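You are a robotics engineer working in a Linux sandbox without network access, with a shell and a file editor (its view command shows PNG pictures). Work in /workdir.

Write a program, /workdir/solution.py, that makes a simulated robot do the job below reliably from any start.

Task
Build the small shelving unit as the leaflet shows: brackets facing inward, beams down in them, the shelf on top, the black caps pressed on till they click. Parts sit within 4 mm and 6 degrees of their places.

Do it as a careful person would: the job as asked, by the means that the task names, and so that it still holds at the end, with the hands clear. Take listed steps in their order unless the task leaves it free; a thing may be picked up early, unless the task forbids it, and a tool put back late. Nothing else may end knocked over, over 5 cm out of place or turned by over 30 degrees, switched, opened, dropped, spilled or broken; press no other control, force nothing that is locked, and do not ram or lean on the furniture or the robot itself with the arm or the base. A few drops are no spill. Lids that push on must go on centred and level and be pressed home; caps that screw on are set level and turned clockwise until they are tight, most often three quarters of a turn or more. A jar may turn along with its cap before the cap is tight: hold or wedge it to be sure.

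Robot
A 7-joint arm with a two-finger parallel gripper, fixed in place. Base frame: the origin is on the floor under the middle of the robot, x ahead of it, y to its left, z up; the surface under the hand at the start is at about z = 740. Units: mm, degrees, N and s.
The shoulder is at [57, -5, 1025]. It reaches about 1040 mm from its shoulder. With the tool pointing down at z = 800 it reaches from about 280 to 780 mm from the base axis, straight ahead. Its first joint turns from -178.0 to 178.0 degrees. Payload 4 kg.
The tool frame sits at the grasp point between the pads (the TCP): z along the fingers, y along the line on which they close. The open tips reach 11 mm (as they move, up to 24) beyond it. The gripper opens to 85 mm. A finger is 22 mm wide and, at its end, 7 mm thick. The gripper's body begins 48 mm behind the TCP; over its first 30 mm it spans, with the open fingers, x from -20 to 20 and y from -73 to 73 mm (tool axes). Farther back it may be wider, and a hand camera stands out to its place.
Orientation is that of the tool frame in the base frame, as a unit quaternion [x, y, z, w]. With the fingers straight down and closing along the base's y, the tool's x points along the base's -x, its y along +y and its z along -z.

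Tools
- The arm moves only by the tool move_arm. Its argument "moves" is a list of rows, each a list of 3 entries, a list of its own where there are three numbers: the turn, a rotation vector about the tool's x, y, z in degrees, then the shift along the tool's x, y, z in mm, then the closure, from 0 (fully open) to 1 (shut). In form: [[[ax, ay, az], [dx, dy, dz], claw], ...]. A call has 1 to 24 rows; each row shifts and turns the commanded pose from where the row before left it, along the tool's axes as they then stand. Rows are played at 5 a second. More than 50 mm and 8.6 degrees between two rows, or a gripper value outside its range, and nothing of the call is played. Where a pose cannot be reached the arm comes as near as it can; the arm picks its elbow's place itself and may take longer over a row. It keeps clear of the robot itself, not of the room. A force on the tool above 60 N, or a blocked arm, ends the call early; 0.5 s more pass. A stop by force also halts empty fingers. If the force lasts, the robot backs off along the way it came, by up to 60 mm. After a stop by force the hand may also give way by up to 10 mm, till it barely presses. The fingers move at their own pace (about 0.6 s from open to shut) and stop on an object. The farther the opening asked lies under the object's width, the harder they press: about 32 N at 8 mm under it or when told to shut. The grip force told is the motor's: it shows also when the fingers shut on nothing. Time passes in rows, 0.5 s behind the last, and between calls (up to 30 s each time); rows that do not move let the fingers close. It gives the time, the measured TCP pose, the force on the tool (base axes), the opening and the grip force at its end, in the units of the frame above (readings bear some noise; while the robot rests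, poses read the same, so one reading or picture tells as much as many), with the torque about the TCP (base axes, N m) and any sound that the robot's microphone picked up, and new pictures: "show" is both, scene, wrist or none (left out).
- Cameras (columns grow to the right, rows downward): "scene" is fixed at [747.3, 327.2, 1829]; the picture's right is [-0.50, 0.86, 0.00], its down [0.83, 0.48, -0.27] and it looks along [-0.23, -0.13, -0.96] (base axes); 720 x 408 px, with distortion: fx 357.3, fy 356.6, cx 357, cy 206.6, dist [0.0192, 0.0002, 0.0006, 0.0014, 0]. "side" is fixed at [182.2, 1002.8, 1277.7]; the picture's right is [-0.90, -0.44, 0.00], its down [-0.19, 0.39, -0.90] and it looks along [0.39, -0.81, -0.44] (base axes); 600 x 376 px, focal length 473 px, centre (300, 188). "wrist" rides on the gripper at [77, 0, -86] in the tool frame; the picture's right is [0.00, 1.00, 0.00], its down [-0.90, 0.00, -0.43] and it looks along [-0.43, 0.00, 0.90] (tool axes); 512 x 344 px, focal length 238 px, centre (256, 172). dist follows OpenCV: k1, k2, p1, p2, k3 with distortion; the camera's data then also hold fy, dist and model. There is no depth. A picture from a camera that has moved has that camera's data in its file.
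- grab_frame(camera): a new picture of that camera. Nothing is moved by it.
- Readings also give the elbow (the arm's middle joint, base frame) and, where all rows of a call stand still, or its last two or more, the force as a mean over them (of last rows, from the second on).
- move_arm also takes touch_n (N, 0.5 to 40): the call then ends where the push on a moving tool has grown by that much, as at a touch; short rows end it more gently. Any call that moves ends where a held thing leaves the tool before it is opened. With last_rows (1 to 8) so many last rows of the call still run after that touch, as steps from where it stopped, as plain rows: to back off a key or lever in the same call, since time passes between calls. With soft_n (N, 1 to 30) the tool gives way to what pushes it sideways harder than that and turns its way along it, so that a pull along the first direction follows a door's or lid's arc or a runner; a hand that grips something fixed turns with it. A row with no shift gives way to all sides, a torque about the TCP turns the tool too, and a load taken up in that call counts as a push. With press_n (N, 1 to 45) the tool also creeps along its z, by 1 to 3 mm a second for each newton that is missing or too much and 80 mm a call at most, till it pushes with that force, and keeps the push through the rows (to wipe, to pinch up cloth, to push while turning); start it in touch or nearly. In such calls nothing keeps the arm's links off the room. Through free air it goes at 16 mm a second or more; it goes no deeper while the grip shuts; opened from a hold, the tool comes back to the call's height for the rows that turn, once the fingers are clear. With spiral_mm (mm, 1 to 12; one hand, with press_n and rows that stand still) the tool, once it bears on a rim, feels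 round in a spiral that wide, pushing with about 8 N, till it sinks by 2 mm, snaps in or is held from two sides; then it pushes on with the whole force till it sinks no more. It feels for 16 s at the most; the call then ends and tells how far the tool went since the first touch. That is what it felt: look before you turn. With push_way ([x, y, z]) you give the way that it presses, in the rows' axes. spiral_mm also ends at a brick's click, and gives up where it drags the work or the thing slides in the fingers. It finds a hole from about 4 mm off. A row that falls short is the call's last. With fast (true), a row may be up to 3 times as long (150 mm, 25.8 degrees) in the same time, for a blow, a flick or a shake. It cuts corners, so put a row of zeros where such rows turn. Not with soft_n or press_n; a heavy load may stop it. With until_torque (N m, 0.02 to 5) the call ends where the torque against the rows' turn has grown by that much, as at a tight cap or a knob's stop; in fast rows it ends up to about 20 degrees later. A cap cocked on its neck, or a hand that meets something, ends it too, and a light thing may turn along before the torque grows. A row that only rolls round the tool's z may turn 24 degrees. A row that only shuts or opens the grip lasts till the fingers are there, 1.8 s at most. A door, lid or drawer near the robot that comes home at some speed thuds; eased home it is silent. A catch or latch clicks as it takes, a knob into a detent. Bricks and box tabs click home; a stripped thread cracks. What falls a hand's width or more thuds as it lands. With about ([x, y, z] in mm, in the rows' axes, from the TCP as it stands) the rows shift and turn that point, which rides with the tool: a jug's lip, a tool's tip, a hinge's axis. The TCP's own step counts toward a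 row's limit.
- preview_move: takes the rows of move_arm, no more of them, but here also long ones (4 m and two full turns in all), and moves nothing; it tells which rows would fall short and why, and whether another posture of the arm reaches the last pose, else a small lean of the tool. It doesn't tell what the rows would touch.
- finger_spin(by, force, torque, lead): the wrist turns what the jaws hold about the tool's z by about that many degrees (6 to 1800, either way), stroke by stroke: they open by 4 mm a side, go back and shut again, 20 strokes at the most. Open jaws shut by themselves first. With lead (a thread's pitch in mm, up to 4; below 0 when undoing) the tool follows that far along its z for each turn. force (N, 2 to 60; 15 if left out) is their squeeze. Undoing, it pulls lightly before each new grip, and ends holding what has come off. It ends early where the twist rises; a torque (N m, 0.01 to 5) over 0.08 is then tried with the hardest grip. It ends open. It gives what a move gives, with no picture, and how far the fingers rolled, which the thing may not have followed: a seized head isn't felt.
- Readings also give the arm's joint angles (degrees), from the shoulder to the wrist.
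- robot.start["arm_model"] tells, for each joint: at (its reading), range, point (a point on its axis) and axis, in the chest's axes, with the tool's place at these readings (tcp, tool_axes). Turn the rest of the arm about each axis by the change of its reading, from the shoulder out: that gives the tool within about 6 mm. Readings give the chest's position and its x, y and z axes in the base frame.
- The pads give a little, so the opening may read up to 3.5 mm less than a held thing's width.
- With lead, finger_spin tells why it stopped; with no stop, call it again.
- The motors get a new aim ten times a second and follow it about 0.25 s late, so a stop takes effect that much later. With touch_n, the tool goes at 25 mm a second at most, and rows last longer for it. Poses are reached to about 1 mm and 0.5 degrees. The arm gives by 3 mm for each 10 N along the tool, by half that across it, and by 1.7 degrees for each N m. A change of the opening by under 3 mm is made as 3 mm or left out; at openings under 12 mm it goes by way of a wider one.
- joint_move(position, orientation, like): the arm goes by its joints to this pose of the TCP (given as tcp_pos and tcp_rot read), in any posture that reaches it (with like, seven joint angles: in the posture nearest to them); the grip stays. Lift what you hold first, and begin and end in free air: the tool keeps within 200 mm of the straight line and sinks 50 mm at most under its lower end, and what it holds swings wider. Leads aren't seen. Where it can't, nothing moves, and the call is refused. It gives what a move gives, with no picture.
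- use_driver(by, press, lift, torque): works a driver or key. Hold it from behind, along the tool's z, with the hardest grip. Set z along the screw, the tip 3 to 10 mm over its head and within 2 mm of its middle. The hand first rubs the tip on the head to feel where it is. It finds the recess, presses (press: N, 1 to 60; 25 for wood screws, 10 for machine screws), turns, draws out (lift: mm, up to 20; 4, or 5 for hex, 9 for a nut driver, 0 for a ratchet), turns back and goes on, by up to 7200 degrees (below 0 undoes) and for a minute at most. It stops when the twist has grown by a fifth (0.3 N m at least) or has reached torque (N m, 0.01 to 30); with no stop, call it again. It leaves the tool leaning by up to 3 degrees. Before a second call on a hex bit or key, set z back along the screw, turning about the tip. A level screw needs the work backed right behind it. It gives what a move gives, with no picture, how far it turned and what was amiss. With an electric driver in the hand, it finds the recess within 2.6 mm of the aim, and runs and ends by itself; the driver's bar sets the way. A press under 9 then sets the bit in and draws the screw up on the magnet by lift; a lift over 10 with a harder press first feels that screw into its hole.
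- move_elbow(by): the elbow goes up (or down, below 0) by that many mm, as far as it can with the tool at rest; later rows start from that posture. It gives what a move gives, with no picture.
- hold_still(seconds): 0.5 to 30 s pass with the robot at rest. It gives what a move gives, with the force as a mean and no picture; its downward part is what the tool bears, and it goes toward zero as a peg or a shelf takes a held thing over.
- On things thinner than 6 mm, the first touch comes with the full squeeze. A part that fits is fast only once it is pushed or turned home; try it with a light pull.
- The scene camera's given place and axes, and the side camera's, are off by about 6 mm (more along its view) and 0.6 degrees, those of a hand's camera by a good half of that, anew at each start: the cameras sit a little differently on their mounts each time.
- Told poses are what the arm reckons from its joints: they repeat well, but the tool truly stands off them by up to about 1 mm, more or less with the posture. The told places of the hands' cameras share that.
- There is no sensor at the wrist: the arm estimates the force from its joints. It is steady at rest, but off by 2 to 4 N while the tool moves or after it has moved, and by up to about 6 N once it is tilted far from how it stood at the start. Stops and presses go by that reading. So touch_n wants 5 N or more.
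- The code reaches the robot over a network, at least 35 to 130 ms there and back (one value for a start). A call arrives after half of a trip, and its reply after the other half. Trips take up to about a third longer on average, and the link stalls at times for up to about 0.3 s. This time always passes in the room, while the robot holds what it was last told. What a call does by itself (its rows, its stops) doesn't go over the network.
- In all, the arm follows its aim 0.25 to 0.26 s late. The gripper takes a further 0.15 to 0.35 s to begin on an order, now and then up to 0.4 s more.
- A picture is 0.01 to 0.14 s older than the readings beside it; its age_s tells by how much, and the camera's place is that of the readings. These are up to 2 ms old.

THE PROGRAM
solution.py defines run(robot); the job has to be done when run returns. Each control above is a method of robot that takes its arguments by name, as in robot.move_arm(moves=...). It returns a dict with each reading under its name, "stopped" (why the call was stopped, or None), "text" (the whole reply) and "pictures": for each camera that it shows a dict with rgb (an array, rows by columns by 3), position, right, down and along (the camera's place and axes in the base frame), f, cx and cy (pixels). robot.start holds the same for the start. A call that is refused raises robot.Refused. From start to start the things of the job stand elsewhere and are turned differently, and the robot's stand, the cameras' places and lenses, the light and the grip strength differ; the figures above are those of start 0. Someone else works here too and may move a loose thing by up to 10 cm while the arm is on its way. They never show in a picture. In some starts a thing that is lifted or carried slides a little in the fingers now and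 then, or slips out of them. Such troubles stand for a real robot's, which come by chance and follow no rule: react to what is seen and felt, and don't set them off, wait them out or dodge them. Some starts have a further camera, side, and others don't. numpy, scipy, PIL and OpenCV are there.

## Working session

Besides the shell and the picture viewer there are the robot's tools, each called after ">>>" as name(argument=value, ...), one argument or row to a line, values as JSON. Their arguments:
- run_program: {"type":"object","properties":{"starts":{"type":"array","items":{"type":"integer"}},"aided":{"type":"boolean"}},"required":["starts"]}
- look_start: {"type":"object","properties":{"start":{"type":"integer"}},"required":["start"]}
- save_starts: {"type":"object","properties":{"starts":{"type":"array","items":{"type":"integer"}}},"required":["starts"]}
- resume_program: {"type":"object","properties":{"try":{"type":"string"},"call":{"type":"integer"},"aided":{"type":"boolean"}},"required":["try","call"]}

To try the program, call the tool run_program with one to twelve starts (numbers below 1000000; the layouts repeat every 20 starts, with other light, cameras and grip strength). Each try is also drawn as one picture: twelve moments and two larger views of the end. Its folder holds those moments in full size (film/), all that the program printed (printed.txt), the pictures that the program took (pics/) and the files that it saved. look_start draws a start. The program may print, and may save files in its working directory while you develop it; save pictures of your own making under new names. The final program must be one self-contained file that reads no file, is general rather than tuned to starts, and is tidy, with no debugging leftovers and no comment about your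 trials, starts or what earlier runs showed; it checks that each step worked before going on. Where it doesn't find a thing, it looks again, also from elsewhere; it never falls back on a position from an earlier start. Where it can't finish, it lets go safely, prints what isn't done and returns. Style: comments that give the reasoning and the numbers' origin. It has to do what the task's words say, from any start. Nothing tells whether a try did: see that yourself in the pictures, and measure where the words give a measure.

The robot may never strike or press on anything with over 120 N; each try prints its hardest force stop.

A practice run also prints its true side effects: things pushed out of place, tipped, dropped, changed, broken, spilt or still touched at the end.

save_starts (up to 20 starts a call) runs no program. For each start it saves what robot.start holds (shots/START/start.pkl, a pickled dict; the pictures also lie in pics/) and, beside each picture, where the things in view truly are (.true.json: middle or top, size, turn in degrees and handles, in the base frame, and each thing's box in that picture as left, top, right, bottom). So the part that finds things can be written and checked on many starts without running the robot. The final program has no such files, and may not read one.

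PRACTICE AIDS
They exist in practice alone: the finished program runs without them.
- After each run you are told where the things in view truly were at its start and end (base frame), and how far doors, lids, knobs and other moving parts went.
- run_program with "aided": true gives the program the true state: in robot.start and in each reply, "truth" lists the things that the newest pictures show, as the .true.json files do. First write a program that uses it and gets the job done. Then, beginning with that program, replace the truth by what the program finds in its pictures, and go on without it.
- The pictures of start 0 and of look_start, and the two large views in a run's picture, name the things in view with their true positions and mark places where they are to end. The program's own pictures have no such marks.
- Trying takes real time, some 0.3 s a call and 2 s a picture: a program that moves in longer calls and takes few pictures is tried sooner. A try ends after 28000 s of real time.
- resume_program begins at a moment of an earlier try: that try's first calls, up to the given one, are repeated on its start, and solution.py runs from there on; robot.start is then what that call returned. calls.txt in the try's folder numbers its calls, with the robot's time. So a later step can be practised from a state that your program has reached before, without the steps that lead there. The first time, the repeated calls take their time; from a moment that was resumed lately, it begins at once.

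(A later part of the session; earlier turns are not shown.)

```bash
cd /workdir; cat src/40_pilot* src/60_plan*
```

```text
# ---------------------------------------------------------------- the bench and the ways over it

class Bench:
    """What is known to be on the table."""

    def __init__(self, board_pose):
        self.lay_out(board_pose)

    def lay_out(self, board_pose):
        """Starts over with the kit as it is delivered: nothing built, and posts to be expected in their holders."""
        self.base, self.board = Thing('base', BASE, board_pose, 'steel'), Thing('board', BOARD, board_pose)
        self.table, self.keep_out = Thing('table', TABLE, board_pose), Thing('wall', KEEP_OUT, board_pose)
        self.loose = [PARTS['post'].at(board_pose @ turned(-90 * Z, (x, y, POST_LENGTH / 2))) for x, y in HOLDERS]
        self.built = {}  # by their place

    def forget(self, part):
        self.loose = [other for other in self.loose if other is not part]
        self.built = {place: other for place, other in self.built.items() if other is not part}

    def furniture(self):
        return [self.table, self.board, Thing('fixtures', FIXTURES, self.board.pose, 'black'), self.base]

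    def things(self, *without):
        return [thing for thing in self.furniture() + list(self.built.values()) + self.loose if thing not in without]

    def solids(self, *without):
        return Solids(self.things(*without))

    def obstacles(self, *without):
        return Solids(self.things(*without) + [self.keep_out])


class NoWay(Trouble):
    """No way to a pose was found; the arm has at most risen."""


def dense(path):
    """A path as a stack of poses, close enough together for nothing to slip through between them."""
    return np.array(path[:1] + [step for start, end in zip(path, path[1:]) for step in line(start, end, 12, 4)])


class Pilot:
    """Takes the hand, with what it holds, from one pose in free air to another, and to viewpoints."""

    BERTH = 18.  # kept from all things on the way: room for errors of some mm and for a part that slides
    SWING_BERTH = 60.  # a move by the joints may sink 50 mm under the way that is expected

    def __init__(self, robot, bench):
        self.robot, self.bench = robot, bench
        self.arm, self.kinematics = Arm(robot), Kinematics(robot.start)
        self.camera = Camera(robot.start['pictures']['wrist'], self.arm.pose)
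        self.held = None  # the part in the hand, with its pose in the tool frame as last seen
        self.grasp = None  # that pose as the pads hold it, free of the errors of any one picture

    def clearance(self, tools, obstacles, enough=BERTH, opening=0.):
        centres, radii = hand_balls(max(self.arm.width, FULL_OPENING * (1 - self.arm.closure), opening))
        if self.held:
            points = apply(self.held.pose, np.r_[self.held.shape.corners, self.held.shape.skin[::5]])
            centres, radii = np.r_[centres, points], np.r_[radii, np.zeros(len(points))]
        return obstacles.clearance(apply(tools, centres), radii, enough)

    def _rise(self, tool, height):
        """The way up to a height; where reach runs out, it bends toward the robot."""
        lifts = np.linspace(0, height - tool[2, 3], 1 + max(0, math.ceil((height - tool[2, 3]) / 40)))
        return [tool] + [self.kinematics.within_reach(shifted(tool, lift * Z)) for lift in lifts[1:]]

    def _postures(self, path):
        """(Least joint margin along a path, joint angles at its start) for some places of the elbow, best first."""
        options = []
        for swivel in (0, -20, 20, -40, 40):
            joints = self.kinematics.postures(path[0][None], swivel)[0]
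            options.append((min(self.kinematics.track(joints, path)[1], 20) - abs(swivel) / 12, joints))
        return sorted(options, key=lambda option: -option[0])

    def _swing_over(self, up, down, onward, obstacles):
        """Rises, crosses by the joints and comes down, if there is a free way for that.  Tells whether there was."""
        arm = self.arm
        up = [tool for tool in up if tool[2, 3] > arm.aim[2, 3]]
        first = self.kinematics.track(arm.joints, up)[0]
        for margin, last in self._postures(down + onward)[:3]:
            swept = np.array([self.kinematics.forward(joints)[0] for joints in np.linspace(first, last, 30)])
            if margin < -1 or self.clearance(swept, obstacles, self.SWING_BERTH).min() < self.SWING_BERTH:
                break
            arm.follow(up)
            up = []
            if arm.swing(down[0], last):
                arm.follow(down[1:])
                return True
        return False

    def go(self, goal, then=()):
        """Goes to the goal by the lowest free way, arriving in a posture that allows the poses that follow."""
        arm, obstacles, start = self.arm, self.bench.obstacles(), self.arm.aim
        onward = [step for first, second in zip([goal, *then], then) for step in line(first, second)]
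        berth = self.clearance(np.array([start, goal]), obstacles).min() - 2
        # The present posture is kept if it is nearly as good as the best one.
        wanted = np.clip(self._postures([goal] + onward)[0][0] - 3, 0, 10)
        wanted = min(wanted, self.kinematics.margin(arm.joints) - 1)
        heights = [0] + list(np.arange(max(start[2, 3], goal[2, 3]), TABLE_HEIGHT + 480, 30))
        ways = [(self._rise(start, height), self._rise(goal, height)[::-1]) for height in heights]
        ways = [(up, down) for up, down in ways
                if min(self.clearance(dense(part), obstacles).min() for part in (up, down)) > berth]
        for up, down in ways:
            if self.clearance(dense([up[-1], down[0]]), obstacles).min() > berth:
                path = up[1:] + line(up[-1], down[0]) + down[1:]
                last, margin = self.kinematics.track(arm.joints, path + onward)
                if margin > wanted and abs(last[2]) < 50:  # the elbow drifts aside on straight ways; it is to stay up
                    arm.follow(path)
                    return
                break
        if not any(self._swing_over(up, down, onward, obstacles) for up, down in ways):
            raise NoWay('no free way')

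    def picture(self):
        self.arm.rest()  # the picture is older than its pose, so the arm must have settled
        return View(self.camera, self.robot.grab_frame(camera='wrist')['pictures']['wrist'], self.arm.width)

    def look(self, points, distance, earlier=(), without=(), floor=0., yaws=range(-150, 151, 30), facing=Z):
        """A picture of these points from about that far and from the side they are `facing`, where most of them
        show and no earlier view stood.  The hand stays over `floor`; `without` holds the things looked at."""
        camera, middle = self.camera, points.mean(0)
        # The middle goes where the picture is free of the fingers: 37 px over its centre.
        sight_line = camera.mount[:3, :3] @ unit(camera.ray(camera.centre - [0, 37]))
        options = list(itertools.product(yaws, range(-15, 46, 15) if facing is Z else range(-45, 76, 15),
                                         (1, 1.25, 1.6, 2)))
        axes = np.array([tool_axes(heading(middle) + yaw, tilt) for yaw, tilt, _ in options])
        scales, directions = np.array(options)[:, 2], axes @ sight_line
        eyes = middle - directions * distance * scales[:, None]
        tools = np.array([pose(eye - turn @ camera.mount[:3, 3], turn) for eye, turn in zip(eyes, axes)])
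        usable = (self.kinematics.ease(tools) > 8) & (tools[:, 2, 3] > floor) \
            & (self.clearance(tools, self.bench.obstacles(), 30., FULL_OPENING) >= 30)
        novelty = .05 + ramp(-directions @ facing, .2, .75)
        for view in earlier:  # views 35 degrees apart tell depth well enough
            angles = np.degrees(np.arccos(np.clip(directions @ unit(middle - view.eye[:3, 3]), -1, 1)))
            novelty *= .15 + .85 * ramp(angles, 0, 35)
        solids, sight, scores = self.bench.solids(*without), camera.open_sight(FULL_OPENING), np.zeros(len(tools))
        for n in np.flatnonzero(usable):
            shown = camera.free(sight, camera.project(apply(inverse(tools[n] @ camera.mount), points)))
            shown &= ~solids.hide(eyes[n], points)
            way, turn = apart(self.arm.aim, tools[n])
            scores[n] = shown.mean() * novelty[n] / scales[n] / (1 + way / 3000 + turn / 900)
        for n in np.argsort(-scores)[:6]:
            if scores[n] > 0:
                try:
                    self.go(tools[n])
                    self.arm.set_opening(FULL_OPENING)
                    return self.picture()
                except NoWay:
                    pass
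        raise Trouble('no viewpoint')


# ---------------------------------------------------------------- planning how to hold a part

def unit_places():
    """Where the parts belong, in the base's frame and in the leaflet's order: {(kind, number): pose}."""
    post_top = PLATE_THICKNESS + POST_LENGTH
    beam_floor = PLATE_THICKNESS + BRACKET_FLOOR
    places = {}
    for n, (x, y) in enumerate(CORNERS):  # the brackets' bisector, 45 degrees in a post's frame, points inward
        places['post', n] = turned((heading([-x, -y]) - 45) * Z, (x * SOCKET_X, y * SOCKET_Y, post_top - POST_LENGTH / 2))
    for n, side in enumerate((1, -1)):
        places['long beam', n] = turned(90 * Z, (side * SOCKET_X, 0, beam_floor + BEAM_HEIGHT / 2))
    for n, side in enumerate((1, -1)):
        places['short beam', n] = pose((0, side * SOCKET_Y, beam_floor + BEAM_HEIGHT / 2))
    places['shelf', 0] = pose((0, 0, beam_floor + BEAM_HEIGHT))
    for n, (x, y) in enumerate(CORNERS):  # a cap is half as deep as it is high
        places['cap', n] = pose((x * SOCKET_X, y * SOCKET_Y, post_top))
    return places


PLACES = unit_places()
_HALF_TURNS = [turned(180 * axis) for axis in (0 * X, X, Y, Z)]
# The turns that leave a part as it was.
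SYMMETRIES = {'post': [np.eye(4)], 'long beam': _HALF_TURNS, 'short beam': _HALF_TURNS, 'shelf': _HALF_TURNS[::3],
              'cap': [turned(yaw * Z) for yaw in range(0, 360, 90)]}
# The sides that a part can be set down with on top, by how many quarter turns it then still needs.
# A flat beam goes by way of standing on end, since fingers cannot get under it to roll it.
_BEAM_SIDES = [[Z, -Z], [X, -X], [Y, -Y]]
SIDES_UP = {'post': [[Z]], 'long beam': _BEAM_SIDES, 'short beam': _BEAM_SIDES, 'shelf': [[Z]],
            'cap': [[Z], [X, -X, Y, -Y], [-Z]]}
# How far over its place a part first meets the unit: the socket's rim, or the posts' tops.
_OVER_BRACKET = POST_LENGTH - BRACKET_FLOOR
ENTRIES = {'post': SOCKET_TOP - PLATE_THICKNESS, 'long beam': _OVER_BRACKET, 'short beam': _OVER_BRACKET,
           'shelf': _OVER_BRACKET - BEAM_HEIGHT + 5, 'cap': CAP_HEIGHT / 2}
HOVER = 20.  # over the entry or the ground, for the last look
APPROACH = 55.  # along the fingers, before a grip and after letting go
LIFT = 40.
ELBOW_ROOM = Shape([block(0, 0, 105, 153, 0, 180)], 200)  # the finished unit, and 30 mm more for the hand


class Grips:
    """Ways to hold a part across one axis of one of its boxes: tool poses in the part's frame, and their costs.
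    The fingertips reach `depths` past an anchor, from all round in steps of 15 degrees."""

    def __init__(self, name, axis, anchors, depths, sideways=(0,), box=0):
        part = PARTS[name]
        low, high = part.shape.boxes[box]
        self.width = (high - low) @ axis
        tip = tip_reach(self.width)
        across = np.c_[np.cross(axis, np.roll(axis, 1)), axis, np.roll(axis, 1)]
        poses = np.array([pose(anchor, across @ spin(angle * Y) @ spin(flip * Z)) @ pose((side, 0, depth - tip))
                          for anchor, depth, side, angle, flip
                          in itertools.product(anchors, depths, sideways, range(0, 360, 15), (0, 180))])
        pad = apply(poses, [(x, 0, tip - back) for x in range(-10, 11, 2) for back in np.arange(.5, 37)])
        touching = ((pad > low) & (pad < high)).all(2)
        areas = 2. * touching.sum(1)
        centres, radii = hand_balls(self.width + 7)
        clear = np.min([Solids([part]).clearance(apply(poses @ pose(-back * Z), centres), radii)
                        for back in (0, 15, 30)], axis=0)
        keep = (areas >= 40) & (clear > 3)
        self.poses, self.areas = poses[keep], areas[keep]
        self.middles = (pad * touching[..., None]).sum(1)[keep] / touching.sum(1)[keep, None]
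        # The end of a part that reaches over 80 mm toward the camera is out of the picture; one near it fills it.
        overhang = ((part.shape.corners - self.poses[:, None, :3, 3]) * self.poses[:, None, :3, 0]).sum(2).max(1)
        crowding = 70 - Solids([part]).clearance(apply(self.poses, CAMERA_PLACE[None]), 0., 70.)
        self.costs = 400 / np.minimum(self.areas, 400) + np.maximum(overhang - 80, 0) / 15 + crowding / 20

    def levers(self, axes):
        """The level distance from the grip to the part's middle, for the part (or a stack) turned so."""
        return np.linalg.norm((self.middles @ np.swapaxes(axes, -1, -2))[..., :2], axis=-1)


@functools.cache
def grips_of(name):
    if name == 'post':
        return [Grips(name, axis, [z * Z for z in (70, 62, 54, 0, -15, -35)], (10, 5, 0)) for axis in (X, Y)]
    if name == 'shelf':
        return [Grips(name, Y, [(x, 0, 17) for x in (-15, 0, 15)], (9, 5), box=1)]
    if name == 'cap':
        return [Grips(name, axis, [0 * X], (10, 8, 5.5, 3, 0, -3), (-5, 0, 5)) for axis in (X, Y)]
    anchors = [x * X for x in ((0, -21, 21, -42, 42, -65, 65) if name == 'long beam' else (0, -14, 14, -32, 32))]
    # On a flat beam, the fingertips' lower corner is to stay 1.2 mm over the ground at any lean.
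    # If it lies against the board, only the 3 mm that stand over that can be had.
    depths = [(4.8 - 11 * math.sin(angle)) / math.cos(angle) for angle in np.radians([0, 15, 30, 45, 60])]
    return [Grips(name, Y, anchors, (8, 4, 0, -4)), Grips(name, Z, anchors, depths + [-3.1])]


Move = collections.namedtuple('Move', 'cost grip width opening release target place')


class Planner:
    """Finds the next move for a part: to a place in the unit, or else to a spot from which that is easier."""

    # (how much wider than the part the fingers open, room beside them, cost)
    OPENINGS = ((22, 4, 0), (14, 3, .4), (8, 1.5, 1.5))

    def __init__(self, bench, kinematics):
        self.bench, self.kinematics = bench, kinematics
        self.failed = []  # tool poses at which a grip came to nothing

    def _reach_cost(self, tools, lift):
        """Leaning is the worse the more; so is coming close to a joint's limit at or over these poses."""
        ease = np.min([self.kinematics.ease(at) for at in (tools, tools @ pose(-APPROACH * Z), shifted(tools, lift * Z))], 0)
        return np.where(ease > 5, (lean(-tools[:, :3, 2]) / 35) ** 2 + np.maximum(16 - ease, 0) / 6, np.inf)

    def _room(self, tools, width, lift, obstacles):
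        """The opening with which the fingers can come and go at each pose, and its cost."""
        def free(ways, opening, margin):
            # Raising the hand by the margin asks for that much room beside the fingers, and none under them.
            centres, radii = hand_balls(opening)
            return obstacles.clearance(apply(shifted(np.array(ways), margin * Z), centres), radii, 5.).min(0) >= margin

        openings, costs = np.zeros(len(tools)), np.full(len(tools), np.inf)
        left = np.flatnonzero(free([shifted(tools, height * Z) for height in np.linspace(0, lift, 4)], width, 1.5))
        for extra, margin, cost in self.OPENINGS:
            if len(left):
                fits = free([tools[left] @ pose(-back * Z) for back in np.linspace(0, APPROACH, 4)], width + extra, margin)
                openings[left[fits]], costs[left[fits]] = width + extra, cost
                left = left[~fits]
        return openings, costs + .8 * ~free([shifted(tools, -2 * Z)], width, .01)

    def _picks(self, part, grips, obstacles):
        """The grips that can be had where the part lies: (their numbers, openings, costs)."""
        tools = part.pose @ grips.poses
        numbers = np.flatnonzero(lean(-tools[:, :3, 2]) < 63)
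        if not len(numbers):
            return numbers, np.zeros(0), np.zeros(0)
        tools = tools[numbers]
        openings, costs = self._room(tools, grips.width, LIFT, obstacles)
        costs += self._reach_cost(tools, LIFT) / 2 + (grips.costs + grips.levers(part.pose[:3, :3]) / 30)[numbers]
        for tool in self.failed:
            costs += 2 * (abs(tools - tool).max(2)[:, :3].max(1) < 6) * (abs(tools - tool)[:, :3, :3].max((1, 2)) < .3)
        best = np.argsort(costs)[:min(np.isfinite(costs).sum(), 120)]
        return numbers[best], openings[best], costs[best]

    def moves(self, part, targets, lift, steepest, obstacles):
        """Moves of a part to targets, given as (pose, cost, place or None); the cheapest come first."""
        moves = []
        poses, target_costs = np.array([target[0] for target in targets]), np.array([target[1] for target in targets])
        for grips in grips_of(part.name) if targets else ():
            numbers, openings, costs = self._picks(part, grips, obstacles)
            tools = poses[:, None] @ grips.poses[numbers]
            # A grip on a mere edge will do only for lifting the part aside as it lies.
            gentle = (poses[:, 2, :3] @ part.pose[2, :3] > .75) & [target[2] is None for target in targets]
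            t, g = np.nonzero((lean(-tools[..., :3, 2]) < steepest) & (gentle[:, None] | (grips.areas[numbers] > 100)))
            if not len(t):
                continue
            totals = costs[g] + target_costs[t] + grips.levers(poses[:, :3, :3])[t, numbers[g]] / 30 \
                + self._reach_cost(tools[t, g], lift)
            order = np.argsort(totals)[:np.isfinite(totals).sum()]
            found = len(moves)
            for first in range(0, min(len(order), 1200), 100):
                batch = order[first:first + 100]
                releases, extras = self._room(tools[t[batch], g[batch]], grips.width, lift, obstacles)
                moves += [Move(totals[n] + extra, grips.poses[numbers[g[n]]], grips.width, openings[g[n]], release,
                               poses[t[n]], targets[t[n]][2])
                          for n, release, extra in zip(batch, releases, extras) if np.isfinite(extra)]
                if len(moves) > found + 20:
                    break
        return sorted(moves, key=lambda move: move.cost)

    def spots(self, part, sides_up):
        """Targets for setting a part down, flat on the board or the table, with room around and well within reach."""
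        bench = self.bench
        things = Solids(bench.things(part)[2:] + [bench.keep_out, Thing('unit', ELBOW_ROOM, bench.base.pose)])
        grid = np.array([(x, y, 0) for x in range(-115, 270, 23) for y in range(-480, 481, 30)], float)
        places = apply(bench.board.pose, grid)
        room = things.clearance(places[:, None] + 15 * Z, 0., 110.)
        costs = (110 - room) / 40 + (abs(np.linalg.norm(places[:, :2], axis=1) - 540) / 130) ** 2 \
            + np.linalg.norm(places - part.pose[:3, 3], axis=1) / 500
        turns = [spin(yaw * Z) @ frame_along(up)[:, [1, 2, 0]].T for up in sides_up for yaw in range(0, 360, 30)]
        outlines = np.array([np.r_[part.shape.corners, part.shape.skin[::7]] @ turn.T for turn in turns])
        targets, taken = [], []
        for n in np.argsort(costs):
            if len(taken) == 8 or room[n] < 28:
                break
            if any(np.linalg.norm(grid[n] - other) < 60 for other in taken):
                continue
            beyond = (abs(outlines[..., :2] + grid[n, :2]) - BOARD.boxes[0, 1, :2]).max(2)
            on_board = beyond.max(1) < -6
            on_table = beyond.min(1) > 28
            middles = grid[n] + np.outer(np.where(on_board, 0, -BOARD_THICKNESS) - outlines[..., 2].min(1), Z)
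            clear = things.clearance(apply(bench.board.pose, outlines + middles[:, None]), 0.) > 14
            usable = np.flatnonzero((on_board | on_table) & clear)
            targets += [(bench.board.pose @ pose(middles[k], turns[k]), costs[n], None) for k in usable]
            taken += [grid[n]] * (len(usable) > 0)
        return targets

    def _to_unit(self, part, steepest, obstacles):
        targets = [(self.bench.base.pose @ at @ symmetry, .3 * place[1], place) for place, at in PLACES.items()
                   if place[0] == part.name and place not in self.bench.built for symmetry in SYMMETRIES[part.name]]
        return self.moves(part, targets, ENTRIES[part.name] + HOVER, steepest, obstacles)

    def plan(self, part, afresh=False):
        """The next move.  With `afresh` the part is first set down, for a better grip than the last one."""
        obstacles = self.bench.obstacles(part)
        # The tilt of a tipped cap is seen to some 5 degrees only, and it shifts as the fingers close.
        unsure = afresh or (part.name == 'cap' and lean(part.pose[:3, 2]) > 5)
        direct = self._to_unit(part, 33, obstacles)
        if direct and not unsure:
            return direct[0]
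        levels = [self.spots(part, sides) for sides in SIDES_UP[part.name]]
        for level, targets in enumerate(levels):
            tried = []
            for move in self.moves(part, targets, HOVER, 78, obstacles):
                if len(tried) < 8 and not any(move.target is other or (move.target == other).all() for other in tried):
                    tried.append(move.target)
                    resting = part.at(move.target)
                    if self.moves(resting, levels[level - 1], HOVER, 78, obstacles) if level \
                            else self._to_unit(resting, 33, obstacles):
                        return move
        direct = direct or self._to_unit(part, 63, obstacles)
        if direct:
            return direct[0]
        raise Trouble(f'no grip on the {part.name} can be reached')

    def shut_in(self, part):
        """Whether the steps before a part's own would make it much harder to take from where it lies."""
        def cheapest(obstacles):
            return min(self._picks(part, grips, obstacles)[2].min(initial=99) for grips in grips_of(part.name))

        earlier = list(itertools.takewhile(lambda name: name != part.name, PARTS))
        things = [thing for thing in self.bench.things(part) if thing.name not in earlier] + [self.bench.keep_out]
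        unit_then = [PARTS[name].at(self.bench.base.pose @ at) for (name, _), at in PLACES.items() if name in earlier]
        return cheapest(Solids(things + unit_then)) > cheapest(Solids(things)) + 1.5

    def still_free(self, target, held, width):
        """Whether the closed fingers have room when the part is brought to its target as it is now held."""
        centres, radii = hand_balls(width)
        return self.bench.obstacles().clearance(apply(target @ inverse(held.pose), centres), radii) > -1

    def parkings(self, held, width, origin):
        """Moves that set down the part as it is held, best first: on a free spot, or else where it came from."""
        targets = [target for sides in SIDES_UP[held.name] for target in self.spots(held.at(origin), sides)]
        poses = np.array([origin] + [target[0] for target in targets])
        tools = poses @ inverse(held.pose)
        releases, costs = self._room(tools, width, HOVER, self.bench.obstacles())
        costs += self._reach_cost(tools, HOVER) + ([10] + [target[1] for target in targets])
        return [Move(costs[n], inverse(held.pose), width, width, max(releases[n], width + 8), poses[n], None)
                for n in np.argsort(costs, kind='stable')[:10]]
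```

```bash
cd /workdir; cat src/70_lookout* src/80_work*
```

```text
# ---------------------------------------------------------------- keeping track of things

HIGH = TABLE_HEIGHT + 245  # the hand passes 55 mm over the tallest thing there can be, a capped post
LOW = TABLE_HEIGHT + 65  # ... and over whatever lies flat


def outline(thing):
    return apply(thing.pose, thing.shape.corners[:8])


def worst_gap(shape, first, second):
    """How far a shape's corners lie apart between two poses, at the most."""
    return np.linalg.norm(apply(first, shape.corners[:8]) - apply(second, shape.corners[:8]), axis=1).max()


def hollowness(cap, side, view, others):
    """How deep a dark band a view shows across the cap's face toward `side` z; None if it shows too little of it.
    The open face's inner walls make one of over .35 (in the logarithm); a closed face has none over .16."""
    middle = apply(cap.pose, side * CAP_HEIGHT / 2 * Z)
    slant = unit(view.eye[:3, 3] - middle) @ cap.pose[:3, 2] * side
    steps = np.linspace(-10.5, 10.5, 43)
    grid = np.stack(np.broadcast_arrays(steps[:, None], steps, side * CAP_HEIGHT / 2), -1)
    points = apply(cap.pose, grid.reshape(-1, 3))
    pixels = view.pixels(points)
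    shown = view.camera.free(view.sight, pixels) & ~others.hide(view.eye[:3, 3], points)
    if slant < .5 or shown.mean() < .9:
        return None
    patch = np.log(sample(view.rgb.mean(2, dtype=np.float32), pixels.reshape(43, 43, 2)) + 10)
    profiles = ndimage.gaussian_filter1d([patch[:, 9:-9].mean(1), patch[9:-9].mean(0)], .8)
    brims = np.minimum(np.maximum.accumulate(profiles, 1), np.maximum.accumulate(profiles[:, ::-1], 1)[:, ::-1])
    return (brims - profiles).max(1).mean()


class Lookout:
    """Keeps the bench's record of things true, by looking."""

    # The board's thirds, and what lies around them: (x, y) of their middles.
    NEAR = [(0, -300), (0, 0), (0, 300)]
    FAR = [(220, -330), (220, -50), (-120, -460), (-120, 0), (-120, 420)]

    def __init__(self, robot, pilot):
        self.robot, self.pilot, self.bench = robot, pilot, pilot.bench
        self.overviews = collections.defaultdict(list)  # by zone

    def locate_base(self):
        """Finds the base from the board's rough place, and calibrates the camera on it."""
        pilot, bench = self.pilot, self.bench
        for yaw in (0, 60, -60, 120, -120):
            view = pilot.look(outline(bench.base), 330, without=[bench.base], floor=HIGH, yaws=[yaw])
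            # The scene camera tells the place to some 20 mm; a fit finds home from about 10.
            base, share = max((fit(bench.base.at(shifted(bench.base.pose, (x, y, 0))), [view], None,
                                   trust([20, 20, 3, .3, .3, 5]), (9, 6, 4, 3))
                               for x, y in itertools.product(range(-30, 31, 15), repeat=2)), key=lambda entry: entry[1])
            if share > .58:
                break
            bench.lay_out(find_board([self.robot.grab_frame(camera=name)['pictures'][name]
                                      for name in ('scene', 'wrist')])[0])
        else:
            raise Trouble('the base was not found')
        bench.lay_out(base.pose)
        views = [view]
        for yaws in ((-90, -120), (90, 120), (-30, -60), (30, 60)):
            views.append(pilot.look(outline(bench.base), 330, views, [bench.base], HIGH, yaws))
        bench.lay_out(calibrate(bench.base, views, bench.solids(bench.base))[0].pose)
        balance_colours(bench.base, views)
        self.overviews[0, 0] = views[:]
        # From far, a shift of the camera looks much like a turn; near views tell the two apart.
        middle = apply(bench.base.pose, 85 * Z)
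        for yaw in (120, 40, -40, -120):
            pilot.go(pose(middle, tool_axes(heading(middle) + yaw)))
            views.append(pilot.picture())
        bench.lay_out(calibrate(bench.base, views, bench.solids(bench.base))[0].pose)

    def missing(self, name):
        known = [thing for thing in self.bench.things() if thing.name == name]
        return sum(place[0] == name for place in PLACES) - len(known)

    def survey(self, zones, views=()):
        """Looks for the parts whose whereabouts are not known, each time from new viewpoints."""
        views = list(views)
        for zone in zones:
            points = apply(self.bench.board.pose, [(zone[0] + x, zone[1] + y, 20)
                                                   for x in (-180, -60, 60, 180) for y in (-150, 0, 150)])
            earlier = self.overviews[zone]
            for _ in range(3):
                earlier.append(self.pilot.look(points, 380, earlier[-4:], floor=HIGH))
            views += earlier[-3:]
        for name in ('post', 'shelf', 'long beam', 'short beam', 'cap'):  # large ones first, as they hide the others
            if self.missing(name):
                find_parts(name, self.missing(name), views, self.bench)

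    def inspect(self, part):
        """Takes a close look at a part from two sides and updates its pose.  Returns the views."""
        views = []
        for _ in range(2):
            distance = {'cap': 150, 'short beam': 170}.get(part.name, 200)
            views.append(self.pilot.look(outline(part), distance, views, [part], LOW))
        longest = part.pose[:3, np.argmax(np.diff(part.shape.boxes[0], axis=0))]
        found, score = best_fit(part, [part.pose] + guesses(part.name, part.pose[:3, 3], longest), views,
                                self.bench.solids(part))
        if score < .3:
            self.bench.forget(part)
            raise Trouble(f'the {part.name} is not where it was')
        top, part.pose = part.pose[:3, 2], found.pose
        if part.name == 'cap':
            part.pose = part.pose @ turned(180 * X * (part.pose[:3, 2] @ top < 0))  # as before, till seen otherwise
            self._tell_sides(part, views)
        return views

    def _tell_sides(self, cap, views):
        """A cap's outline is the same either way up, so its faces have to tell where it is open."""
        others, vote = self.bench.solids(cap), 0
        for side in (1, -1, 1, 0):
            seen = [(face, hollowness(cap, face, view, others)) for view in views for face in (1, -1)]
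            vote = sum(face * np.clip(value - .26, -.2, .2) for face, value in seen if value is not None)
            if abs(vote) > .15 or not side:
                break
            outward = cap.pose[:3, 2] * (np.sign(cap.pose[2, 2]) if abs(cap.pose[2, 2]) > .4 else side)
            views.append(self.pilot.look(outline(cap), 150, views, [cap], LOW, facing=unit(outward + .3 * Z)))
        if vote > 0:
            cap.pose = cap.pose @ turned(180 * X)

    def confirm(self, part, views):
        """Refines a part's pose with a last, near view; trouble if that does not show it there any more."""
        others = self.bench.solids(part)
        found = fit(part, views, others, trust([3, 3, 3, 4, 4, 4]), FINE, resting=True)[0]
        borne_out, shown = Edges(views[-1], found, 2, others).support()
        if shown > 15 and borne_out < .2 * shown:
            raise Trouble(f'the {part.name} has moved')
        flat, tilt = levelled(found.pose)
        part.pose = landed(part, flat, others) if tilt < 3 and levelled(part.pose)[1] < .5 else found.pose

    def see_held(self, view, just_taken=False):
        """Updates how the part sits in the hand.  One view tells little about depth, so the part is taken to sit
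        as before, or to have slid straight down; other ways are tried only if these fit badly."""
        pilot, held, others = self.pilot, self.pilot.held, self.bench.solids()
        down = unit(view.tool[2, :3] * [-1, 0, -1])
        plumb = pose(axes=np.c_[np.cross(Y, down), Y, down])  # the tool's frame, turned between the pads to z down
        before = inverse(plumb) @ pilot.grasp

        def tried(across, sink, turn, leeway):
            """(Score, pose, motion between the pads) of a fit from that motion, with that leeway in it."""
            start = view.tool @ plumb @ turned(turn * Y, (across, 0, sink)) @ before
            prior = trust([leeway[0], .3, leeway[1], .15, leeway[2], .2], inverse(before))
            found, share = fit(Thing(held.name, held.shape, start), [view], others, prior, FINE)  # no tint in the shade
            now = inverse(view.tool) @ found.pose
            motion = difference(np.eye(4), inverse(plumb) @ now @ inverse(before)) * [1, 0, 1, 0, 1, 0]
            return share - min(.008 * np.linalg.norm(motion), .1), now, motion

        steady = tried(0, 0, 0, (.6, .6, .5) if just_taken else (.25, .25, .15))
        slid = [] if just_taken else [tried(0, sink, 0, (.25, 4, .15)) for sink in (0, 3, 6, 9, 12)]
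        best = max([steady] + [entry for entry in slid if entry[2][2] > 1.5], key=lambda entry: entry[0])
        if best[0] < .45:
            starts = itertools.product((-6, 0, 6), range(-4, 41, 6), (-24, -12, -5, 0, 5, 12, 24))
            other = max((tried(*start, (2, 3, 5)) for start in starts), key=lambda entry: entry[0])
            best = other if other[0] > best[0] + .1 else best
        if best[0] < .15:
            raise Trouble(f'the {held.name} does not show in the hand')
        held.pose = best[1]
        if just_taken or best is not steady:
            pilot.grasp = plumb @ twist(best[2]) @ before

    def seat(self, place, view):
        """A place's true pose, from what the view shows of the base or of the posts that are to carry the part."""
        bench, held = self.bench, self.pilot.held

        def refit(thing, prior):
            others = Solids(bench.things(thing) + ([held.at(view.tool @ held.pose)] if held else []))
            return fit(thing, [view], others, prior, FINE)[0].pose

        if place[0] == 'post':
            foot = PLACES[place][:3, 3] * [1, 1, 0]
            socket = refit(Thing('socket', SOCKET, bench.base.pose @ pose(foot)), trust([1, 1, .4, .1, .1, .3]))
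            return socket @ pose(-foot) @ PLACES[place]
        nominal = bench.base.pose @ PLACES[place]
        reach = PARTS[place[0]].shape.boxes[0, 1, :2] + POST_WIDTH
        planned, seen = [], []
        for n in range(4):
            point = apply(inverse(nominal) @ bench.base.pose @ PLACES['post', n], 0 * Z)
            if (abs(point[:2]) < reach).all():  # a post has play in its socket, and sways about its foot
                post = refit(bench.built['post', n], trust([1, 1, .5, .6, .6, 2], pose(-POST_LENGTH / 2 * Z)))
                planned.append(point[0] + 1j * point[1])
                seen.append(apply(inverse(nominal) @ post, -point[2] * Z)[:2] @ [1, 1j])
        planned, seen = np.array(planned), np.array(seen)
        turn = np.angle(((seen - seen.mean()) * planned.conj()).sum(), deg=True) if len(seen) > 1 else 0
        return nominal @ turned(turn * Z, (seen.mean().real, seen.mean().imag, 0))

    def in_place(self, place, at):
        """Whether a part at this pose sits in its place, to three quarters of the 4 mm and 6 degrees allowed."""
        nominal = self.bench.base.pose @ PLACES[place]
        gaps = [apart(nominal @ symmetry, at) for symmetry in SYMMETRIES[place[0]]]
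        return any(distance < 3 and angle < 4.5 for distance, angle in gaps)

    def check(self, place, views):
        """Makes sure that a part sits in its place.  If the views leave doubt, it is inspected."""
        part = self.bench.built[place]
        others = self.bench.solids(part)
        found, share = fit(part, views, others, trust([2, 2, 2, 2, 2, 2]), (6, 4, 2.5, 2))
        if share > .3 and self.in_place(place, found.pose):
            return
        self.inspect(part)
        if not self.in_place(place, part.pose):
            self.bench.loose.append(self.bench.built.pop(place))
            raise Trouble(f'the {part.name} is not in its place')

    def audit(self):
        """Checks all that is built, in views from around the unit."""
        points = apply(self.bench.base.pose, [(x * (SOCKET_X + 12), y * (SOCKET_Y + 12), z)
                                              for x, y in CORNERS for z in (115, 175)])
        views = []
        for side in (X, Y, -X, -Y):
            views.append(self.pilot.look(points, 260, views, self.bench.built.values(), HIGH, facing=unit(side + .6 * Z)))
        for place, part in reversed(list(self.bench.built.items())):
            # The shelf hides the long beams, but it could not lie in its place without them.
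            covered = any(thing.name == 'shelf' and thing.pose[2, 3] > part.pose[2, 3] for thing in self.bench.things())
            if not (part.name == 'long beam' and covered):
                self.check(place, views)


# ---------------------------------------------------------------- the work

TOUCH = 7.  # N; the force reading is off by up to 4 N while the tool moves
OFFSETS = (0 * X, 0 * X, .8 * Y, -.8 * Y, .8 * X, -.8 * X)  # from a place as it is seen, try by try


def way_in(name):
    """The poses, relative to its place, through which a part is let down from over its entry.
    Beams and shelf have half a mm of play between the posts, and the shelf's lips one around the beams.
    So one end goes in first with 2.5 mm to spare and is then moved over, to make room for the other."""
    def one_end_first(axis, half, rim, depth, away):
        tilt = math.degrees((depth + 4) / (2 * half)) * np.cross(Z, axis)
        return [turned(tilt * share, axis * aside * away + height * Z) for share, aside, height in (
            (1, 2.5, rim + depth / 2 + 6), (1, 2.5, rim + 2 - depth / 2), (1, -1.5, rim + 2 - depth / 2),
            (0, -1.5, rim - depth), (0, 0, rim - depth))]

    if name == 'shelf':
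        return one_end_first(Y, 100, ENTRIES[name] - 2, 7, -1) + one_end_first(X, 70, 5, 3.5, 1)
    if 'beam' in name:
        return one_end_first(X, PARTS[name].shape.boxes[0, 1, 0], ENTRIES[name], 5, -1)
    return []


class Builder:
    """Moves the parts, one at a time."""

    def __init__(self, robot):
        self.bench = Bench(find_board([robot.start['pictures']['scene']])[0])
        self.pilot = Pilot(robot, self.bench)
        self.arm, self.lookout = self.pilot.arm, Lookout(robot, self.pilot)
        self.planner = Planner(self.bench, self.pilot.kinematics)
        self.origin = None  # where the held part was taken from
        self.setbacks = collections.Counter()  # by part and by place

    def _corrected(self, view):
        """The tool stands some tenths of a mm off its aim.  Gives the aim that brings it to a pose near this view's."""
        shift, turn = self.arm.aim[:3, 3] - view.tool[:3, 3], view.tool[:3, :3].T @ self.arm.aim[:3, :3]
        return lambda tool: shifted(tool, shift) @ pose(axes=turn)

    def take(self, part, move, views):
        pilot, arm = self.pilot, self.arm
        tool = part.pose @ move.grip
        arm.set_opening(move.opening)
        pilot.go(tool @ pose(-APPROACH * Z), then=[tool, shifted(tool, LIFT * Z)])
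        views = views + [pilot.picture()]
        self.lookout.confirm(part, views)
        tool = part.pose @ move.grip
        goal = self._corrected(views[-1])(tool)
        arm.move(goal @ pose(-(APPROACH - 10) * Z))
        arm.move(goal, step=5, touch=TOUCH + 1)
        reached = apart(tool, arm.pose)[0] < 3
        if reached:
            arm.fingers(0)
        if not reached or abs(arm.width - move.width) > 3.5:
            self.planner.failed.append(tool)
            arm.fingers(move.opening)
            arm.move(goal @ pose(-APPROACH * Z))
            raise Trouble(f'the fingers did not get hold of the {part.name}')
        self.bench.forget(part)
        # The pads centre the part and square it; only its place and turn between them are kept from before.
        pilot.grasp = twist(difference(arm.pose, tool) * [1, 0, 1, 0, 1, 0]) @ inverse(move.grip)
        pilot.held, self.origin, part.pose = part, part.pose, pilot.grasp
        self.lookout.see_held(pilot.picture(), just_taken=True)
        if arm.move(shifted(arm.aim, LIFT * Z), step=10, touch=25):
            raise Trouble(f'the {part.name} is stuck')
        self.lookout.see_held(pilot.picture())

    def _line_up(self, move, height, offset):
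        """Brings the held part over its target by eye.  Gives the target, and the aim for any pose of the part."""
        held, target = self.pilot.held, move.target
        for _ in range(4):
            view = self.pilot.picture()
            self.lookout.see_held(view)
            if move.place:
                nominal = self.bench.base.pose @ PLACES[move.place]
                target = self.lookout.seat(move.place, view) @ pose(offset) @ inverse(nominal) @ move.target
            if not self.planner.still_free(target, held, move.width):
                raise Trouble(f'the {held.name} has slid too far in the fingers')
            corrected, hover = self._corrected(view), shifted(target, height * Z)
            if worst_gap(held.shape, view.tool @ held.pose, hover) < 1.5:
                break
            self.arm.move(corrected(hover @ inverse(held.pose)))
        return target, lambda at, grip=inverse(held.pose): corrected(at @ grip)

    def _let_go(self, opening):
        arm = self.arm
        arm.move(shifted(arm.aim, max(arm.pose[2, 3] - arm.aim[2, 3], 0) * Z), pressing=True)
        arm.fingers(opening)
        self.pilot.held = None
        arm.move(arm.aim @ pose(-APPROACH * Z), step=20)

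    def _hover(self, move, height):
        tool = move.target @ inverse(self.pilot.held.pose)
        self.pilot.go(shifted(tool, height * Z), then=[tool, tool @ pose(-APPROACH * Z)])

    def set_down(self, move):
        """Puts the held part on the ground.  That is done by touch, so it works even if the part cannot be made out."""
        arm, part = self.arm, self.pilot.held
        self._hover(move, HOVER)
        with contextlib.suppress(Trouble):
            self._line_up(move, HOVER, 0 * X)
        bottoms = [apply(at, part.shape.corners)[:, 2].min() for at in (arm.pose @ part.pose, move.target)]
        arm.move(shifted(arm.aim, (bottoms[1] - bottoms[0] - 1.5) * Z), step=3, touch=TOUCH)
        if arm.width > 4:
            part.pose = arm.pose @ part.pose
            self.bench.loose.append(part)
        self._let_go(move.release)

    def fit_in(self, move):
        """Lets the held part down into its place.  If it meets a rim, it is tried again a little to one side."""
        pilot, arm, part = self.pilot, self.arm, self.pilot.held
        height, clicks = ENTRIES[part.name] + HOVER, arm.clicks
        symmetry = inverse(self.bench.base.pose @ PLACES[move.place]) @ move.target
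        self._hover(move, height)
        # A long part that lands on one end turns between the pads, and has to be taken anew.
        for _ in range(1 if way_in(part.name) else 5):
            offset = OFFSETS[self.setbacks[move.place] % len(OFFSETS)]
            target, aim = self._line_up(move, height, offset)
            steps = [pose((ENTRIES[part.name] + 12) * Z)] + way_in(part.name)
            # The arm cuts corners, so it stays at each of them for a row.
            path = [aim(target @ inverse(symmetry) @ step @ symmetry) for step in steps for _ in range(2)]
            arm.move(*path, aim(shifted(target, -6 * Z)), step=4, touch=TOUCH)
            self.lookout.see_held(pilot.picture())
            if abs(self._height_over(target)) < (5.5 if part.name == 'cap' else 4):
                break
            self.setbacks[move.place] += 1
            arm.move(shifted(arm.aim, (height - self._height_over(target)) * Z), step=8, touch=20)
        else:
            raise Trouble(f'the {part.name} does not go in')
        if part.name == 'cap':
            self._press_home(clicks, 26)  # the pads hold about 28 N
        part.pose = target
        self.bench.built[move.place] = part
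        self._let_go(move.release)
        if part.name == 'cap' and arm.clicks == clicks:
            self._press_from_above(move.place)
        self.lookout.check(move.place, [pilot.picture()])

    def _height_over(self, target):
        return (self.arm.pose @ self.pilot.held.pose)[2, 3] - target[2, 3]

    def _press_home(self, clicks, most):
        """Pushes down by about 3 N a step till there are more than these clicks, or the force is that high."""
        arm = self.arm
        for _ in range(14):
            if arm.clicks > clicks or arm.force[2] > most:
                break
            arm.move(shifted(arm.aim, -2.5 * Z), pressing=True)
        arm.move(shifted(arm.aim, (arm.pose[2, 3] - arm.aim[2, 3]) * Z), pressing=True)

    def _press_from_above(self, place):
        """Presses a cap home with the tips of the shut fingers."""
        arm, cap = self.arm, self.bench.built[place]
        start, clicks = arm.aim, arm.clicks
        arm.fingers(0)
        tips = corners([[-11, -7, tip_reach(0)], [11, 7, tip_reach(0)]]) @ start[:3, :3].T
        lowest = tips[tips[:, 2] < tips[:, 2].min() + 1].mean(0)
        contact = pose(apply(cap.pose, CAP_HEIGHT / 2 * Z) - lowest, start[:3, :3])
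        arm.move(shifted(contact, 20 * Z))
        arm.move(shifted(contact, -6 * Z), step=3, touch=TOUCH)
        self._press_home(clicks, 38)
        arm.move(shifted(contact, 20 * Z), start)
        arm.fingers(FULL_OPENING)
        if arm.clicks == clicks:
            self.bench.loose.append(self.bench.built.pop(place))
            raise Trouble('the cap did not click')

    def handle(self, part, afresh=False):
        """Puts a part in, by way of as many stops as it needs.  With `afresh`, it is only moved to a free spot."""
        for _ in range(5):
            views = self.lookout.inspect(part)
            move = self.planner.plan(part, afresh)
            self.take(part, move, views)
            if move.place:
                return self.fit_in(move)
            self.set_down(move)
            if afresh:
                return None
        raise Trouble(f'the {part.name} does not come to lie as it should')

    def free_hand(self):
        """Puts down whatever is still held, and rises clear of the work."""
        arm, pilot = self.arm, self.pilot
        if pilot.held and arm.width > 4:
            for move in self.planner.parkings(pilot.held, arm.width, self.origin):
                with contextlib.suppress(NoWay):
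                    self.set_down(move)
                    break
            else:
                raise Trouble(f'there is no way to set the {pilot.held.name} down')
        pilot.held = None
        pilot.go(pilot.kinematics.within_reach(shifted(arm.aim, max(HIGH + 40 - arm.aim[2, 3], 0) * Z)))

    def open_places(self):
        return [place for place in PLACES if place not in self.bench.built]

    def step(self):
        """Does the next thing in the leaflet's order."""
        bench, lookout, name = self.bench, self.lookout, self.open_places()[0][0]
        for zones in (lookout.NEAR, lookout.NEAR + lookout.FAR):
            if lookout.missing(name):
                lookout.survey(zones)
        shut_in = [part for part in bench.loose if not bench.built and not self.setbacks[part] and self.planner.shut_in(part)]
        parts = shut_in or [part for part in bench.loose if part.name == name]
        if not parts:
            raise Trouble(f'no {name} was found')
        part = min(parts, key=lambda part: (self.setbacks[part], apart(part.pose, bench.base.pose)[0]))
        self.setbacks[part] += 1
        self.handle(part, afresh=bool(shut_in))

    def build(self):
        self.lookout.locate_base()
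        self.lookout.survey(self.lookout.NEAR[::2], self.lookout.overviews[0, 0])
        troubles, shaken = 0, False
        while troubles < 15:
            try:
                if shaken:
                    self.free_hand()
                    if self.bench.built:
                        self.lookout.audit()
                    shaken = False
                if not self.open_places():
                    self.lookout.audit()
                    return
                self.step()
            except Trouble as trouble:
                print(f'Trying anew: {trouble}.')
                troubles, shaken = troubles + 1, True


def run(robot):
    builder = Builder(robot)
    for stage in (builder.build, builder.free_hand):
        try:
            stage()
        except Trouble as trouble:
            print(f'Stopped: {trouble}.')
    left = collections.Counter(name for name, _ in builder.open_places())
    print('Not done: ' + ', '.join(f'{count} x {name}' for name, count in left.items()) if left else 'The unit is built.')
```

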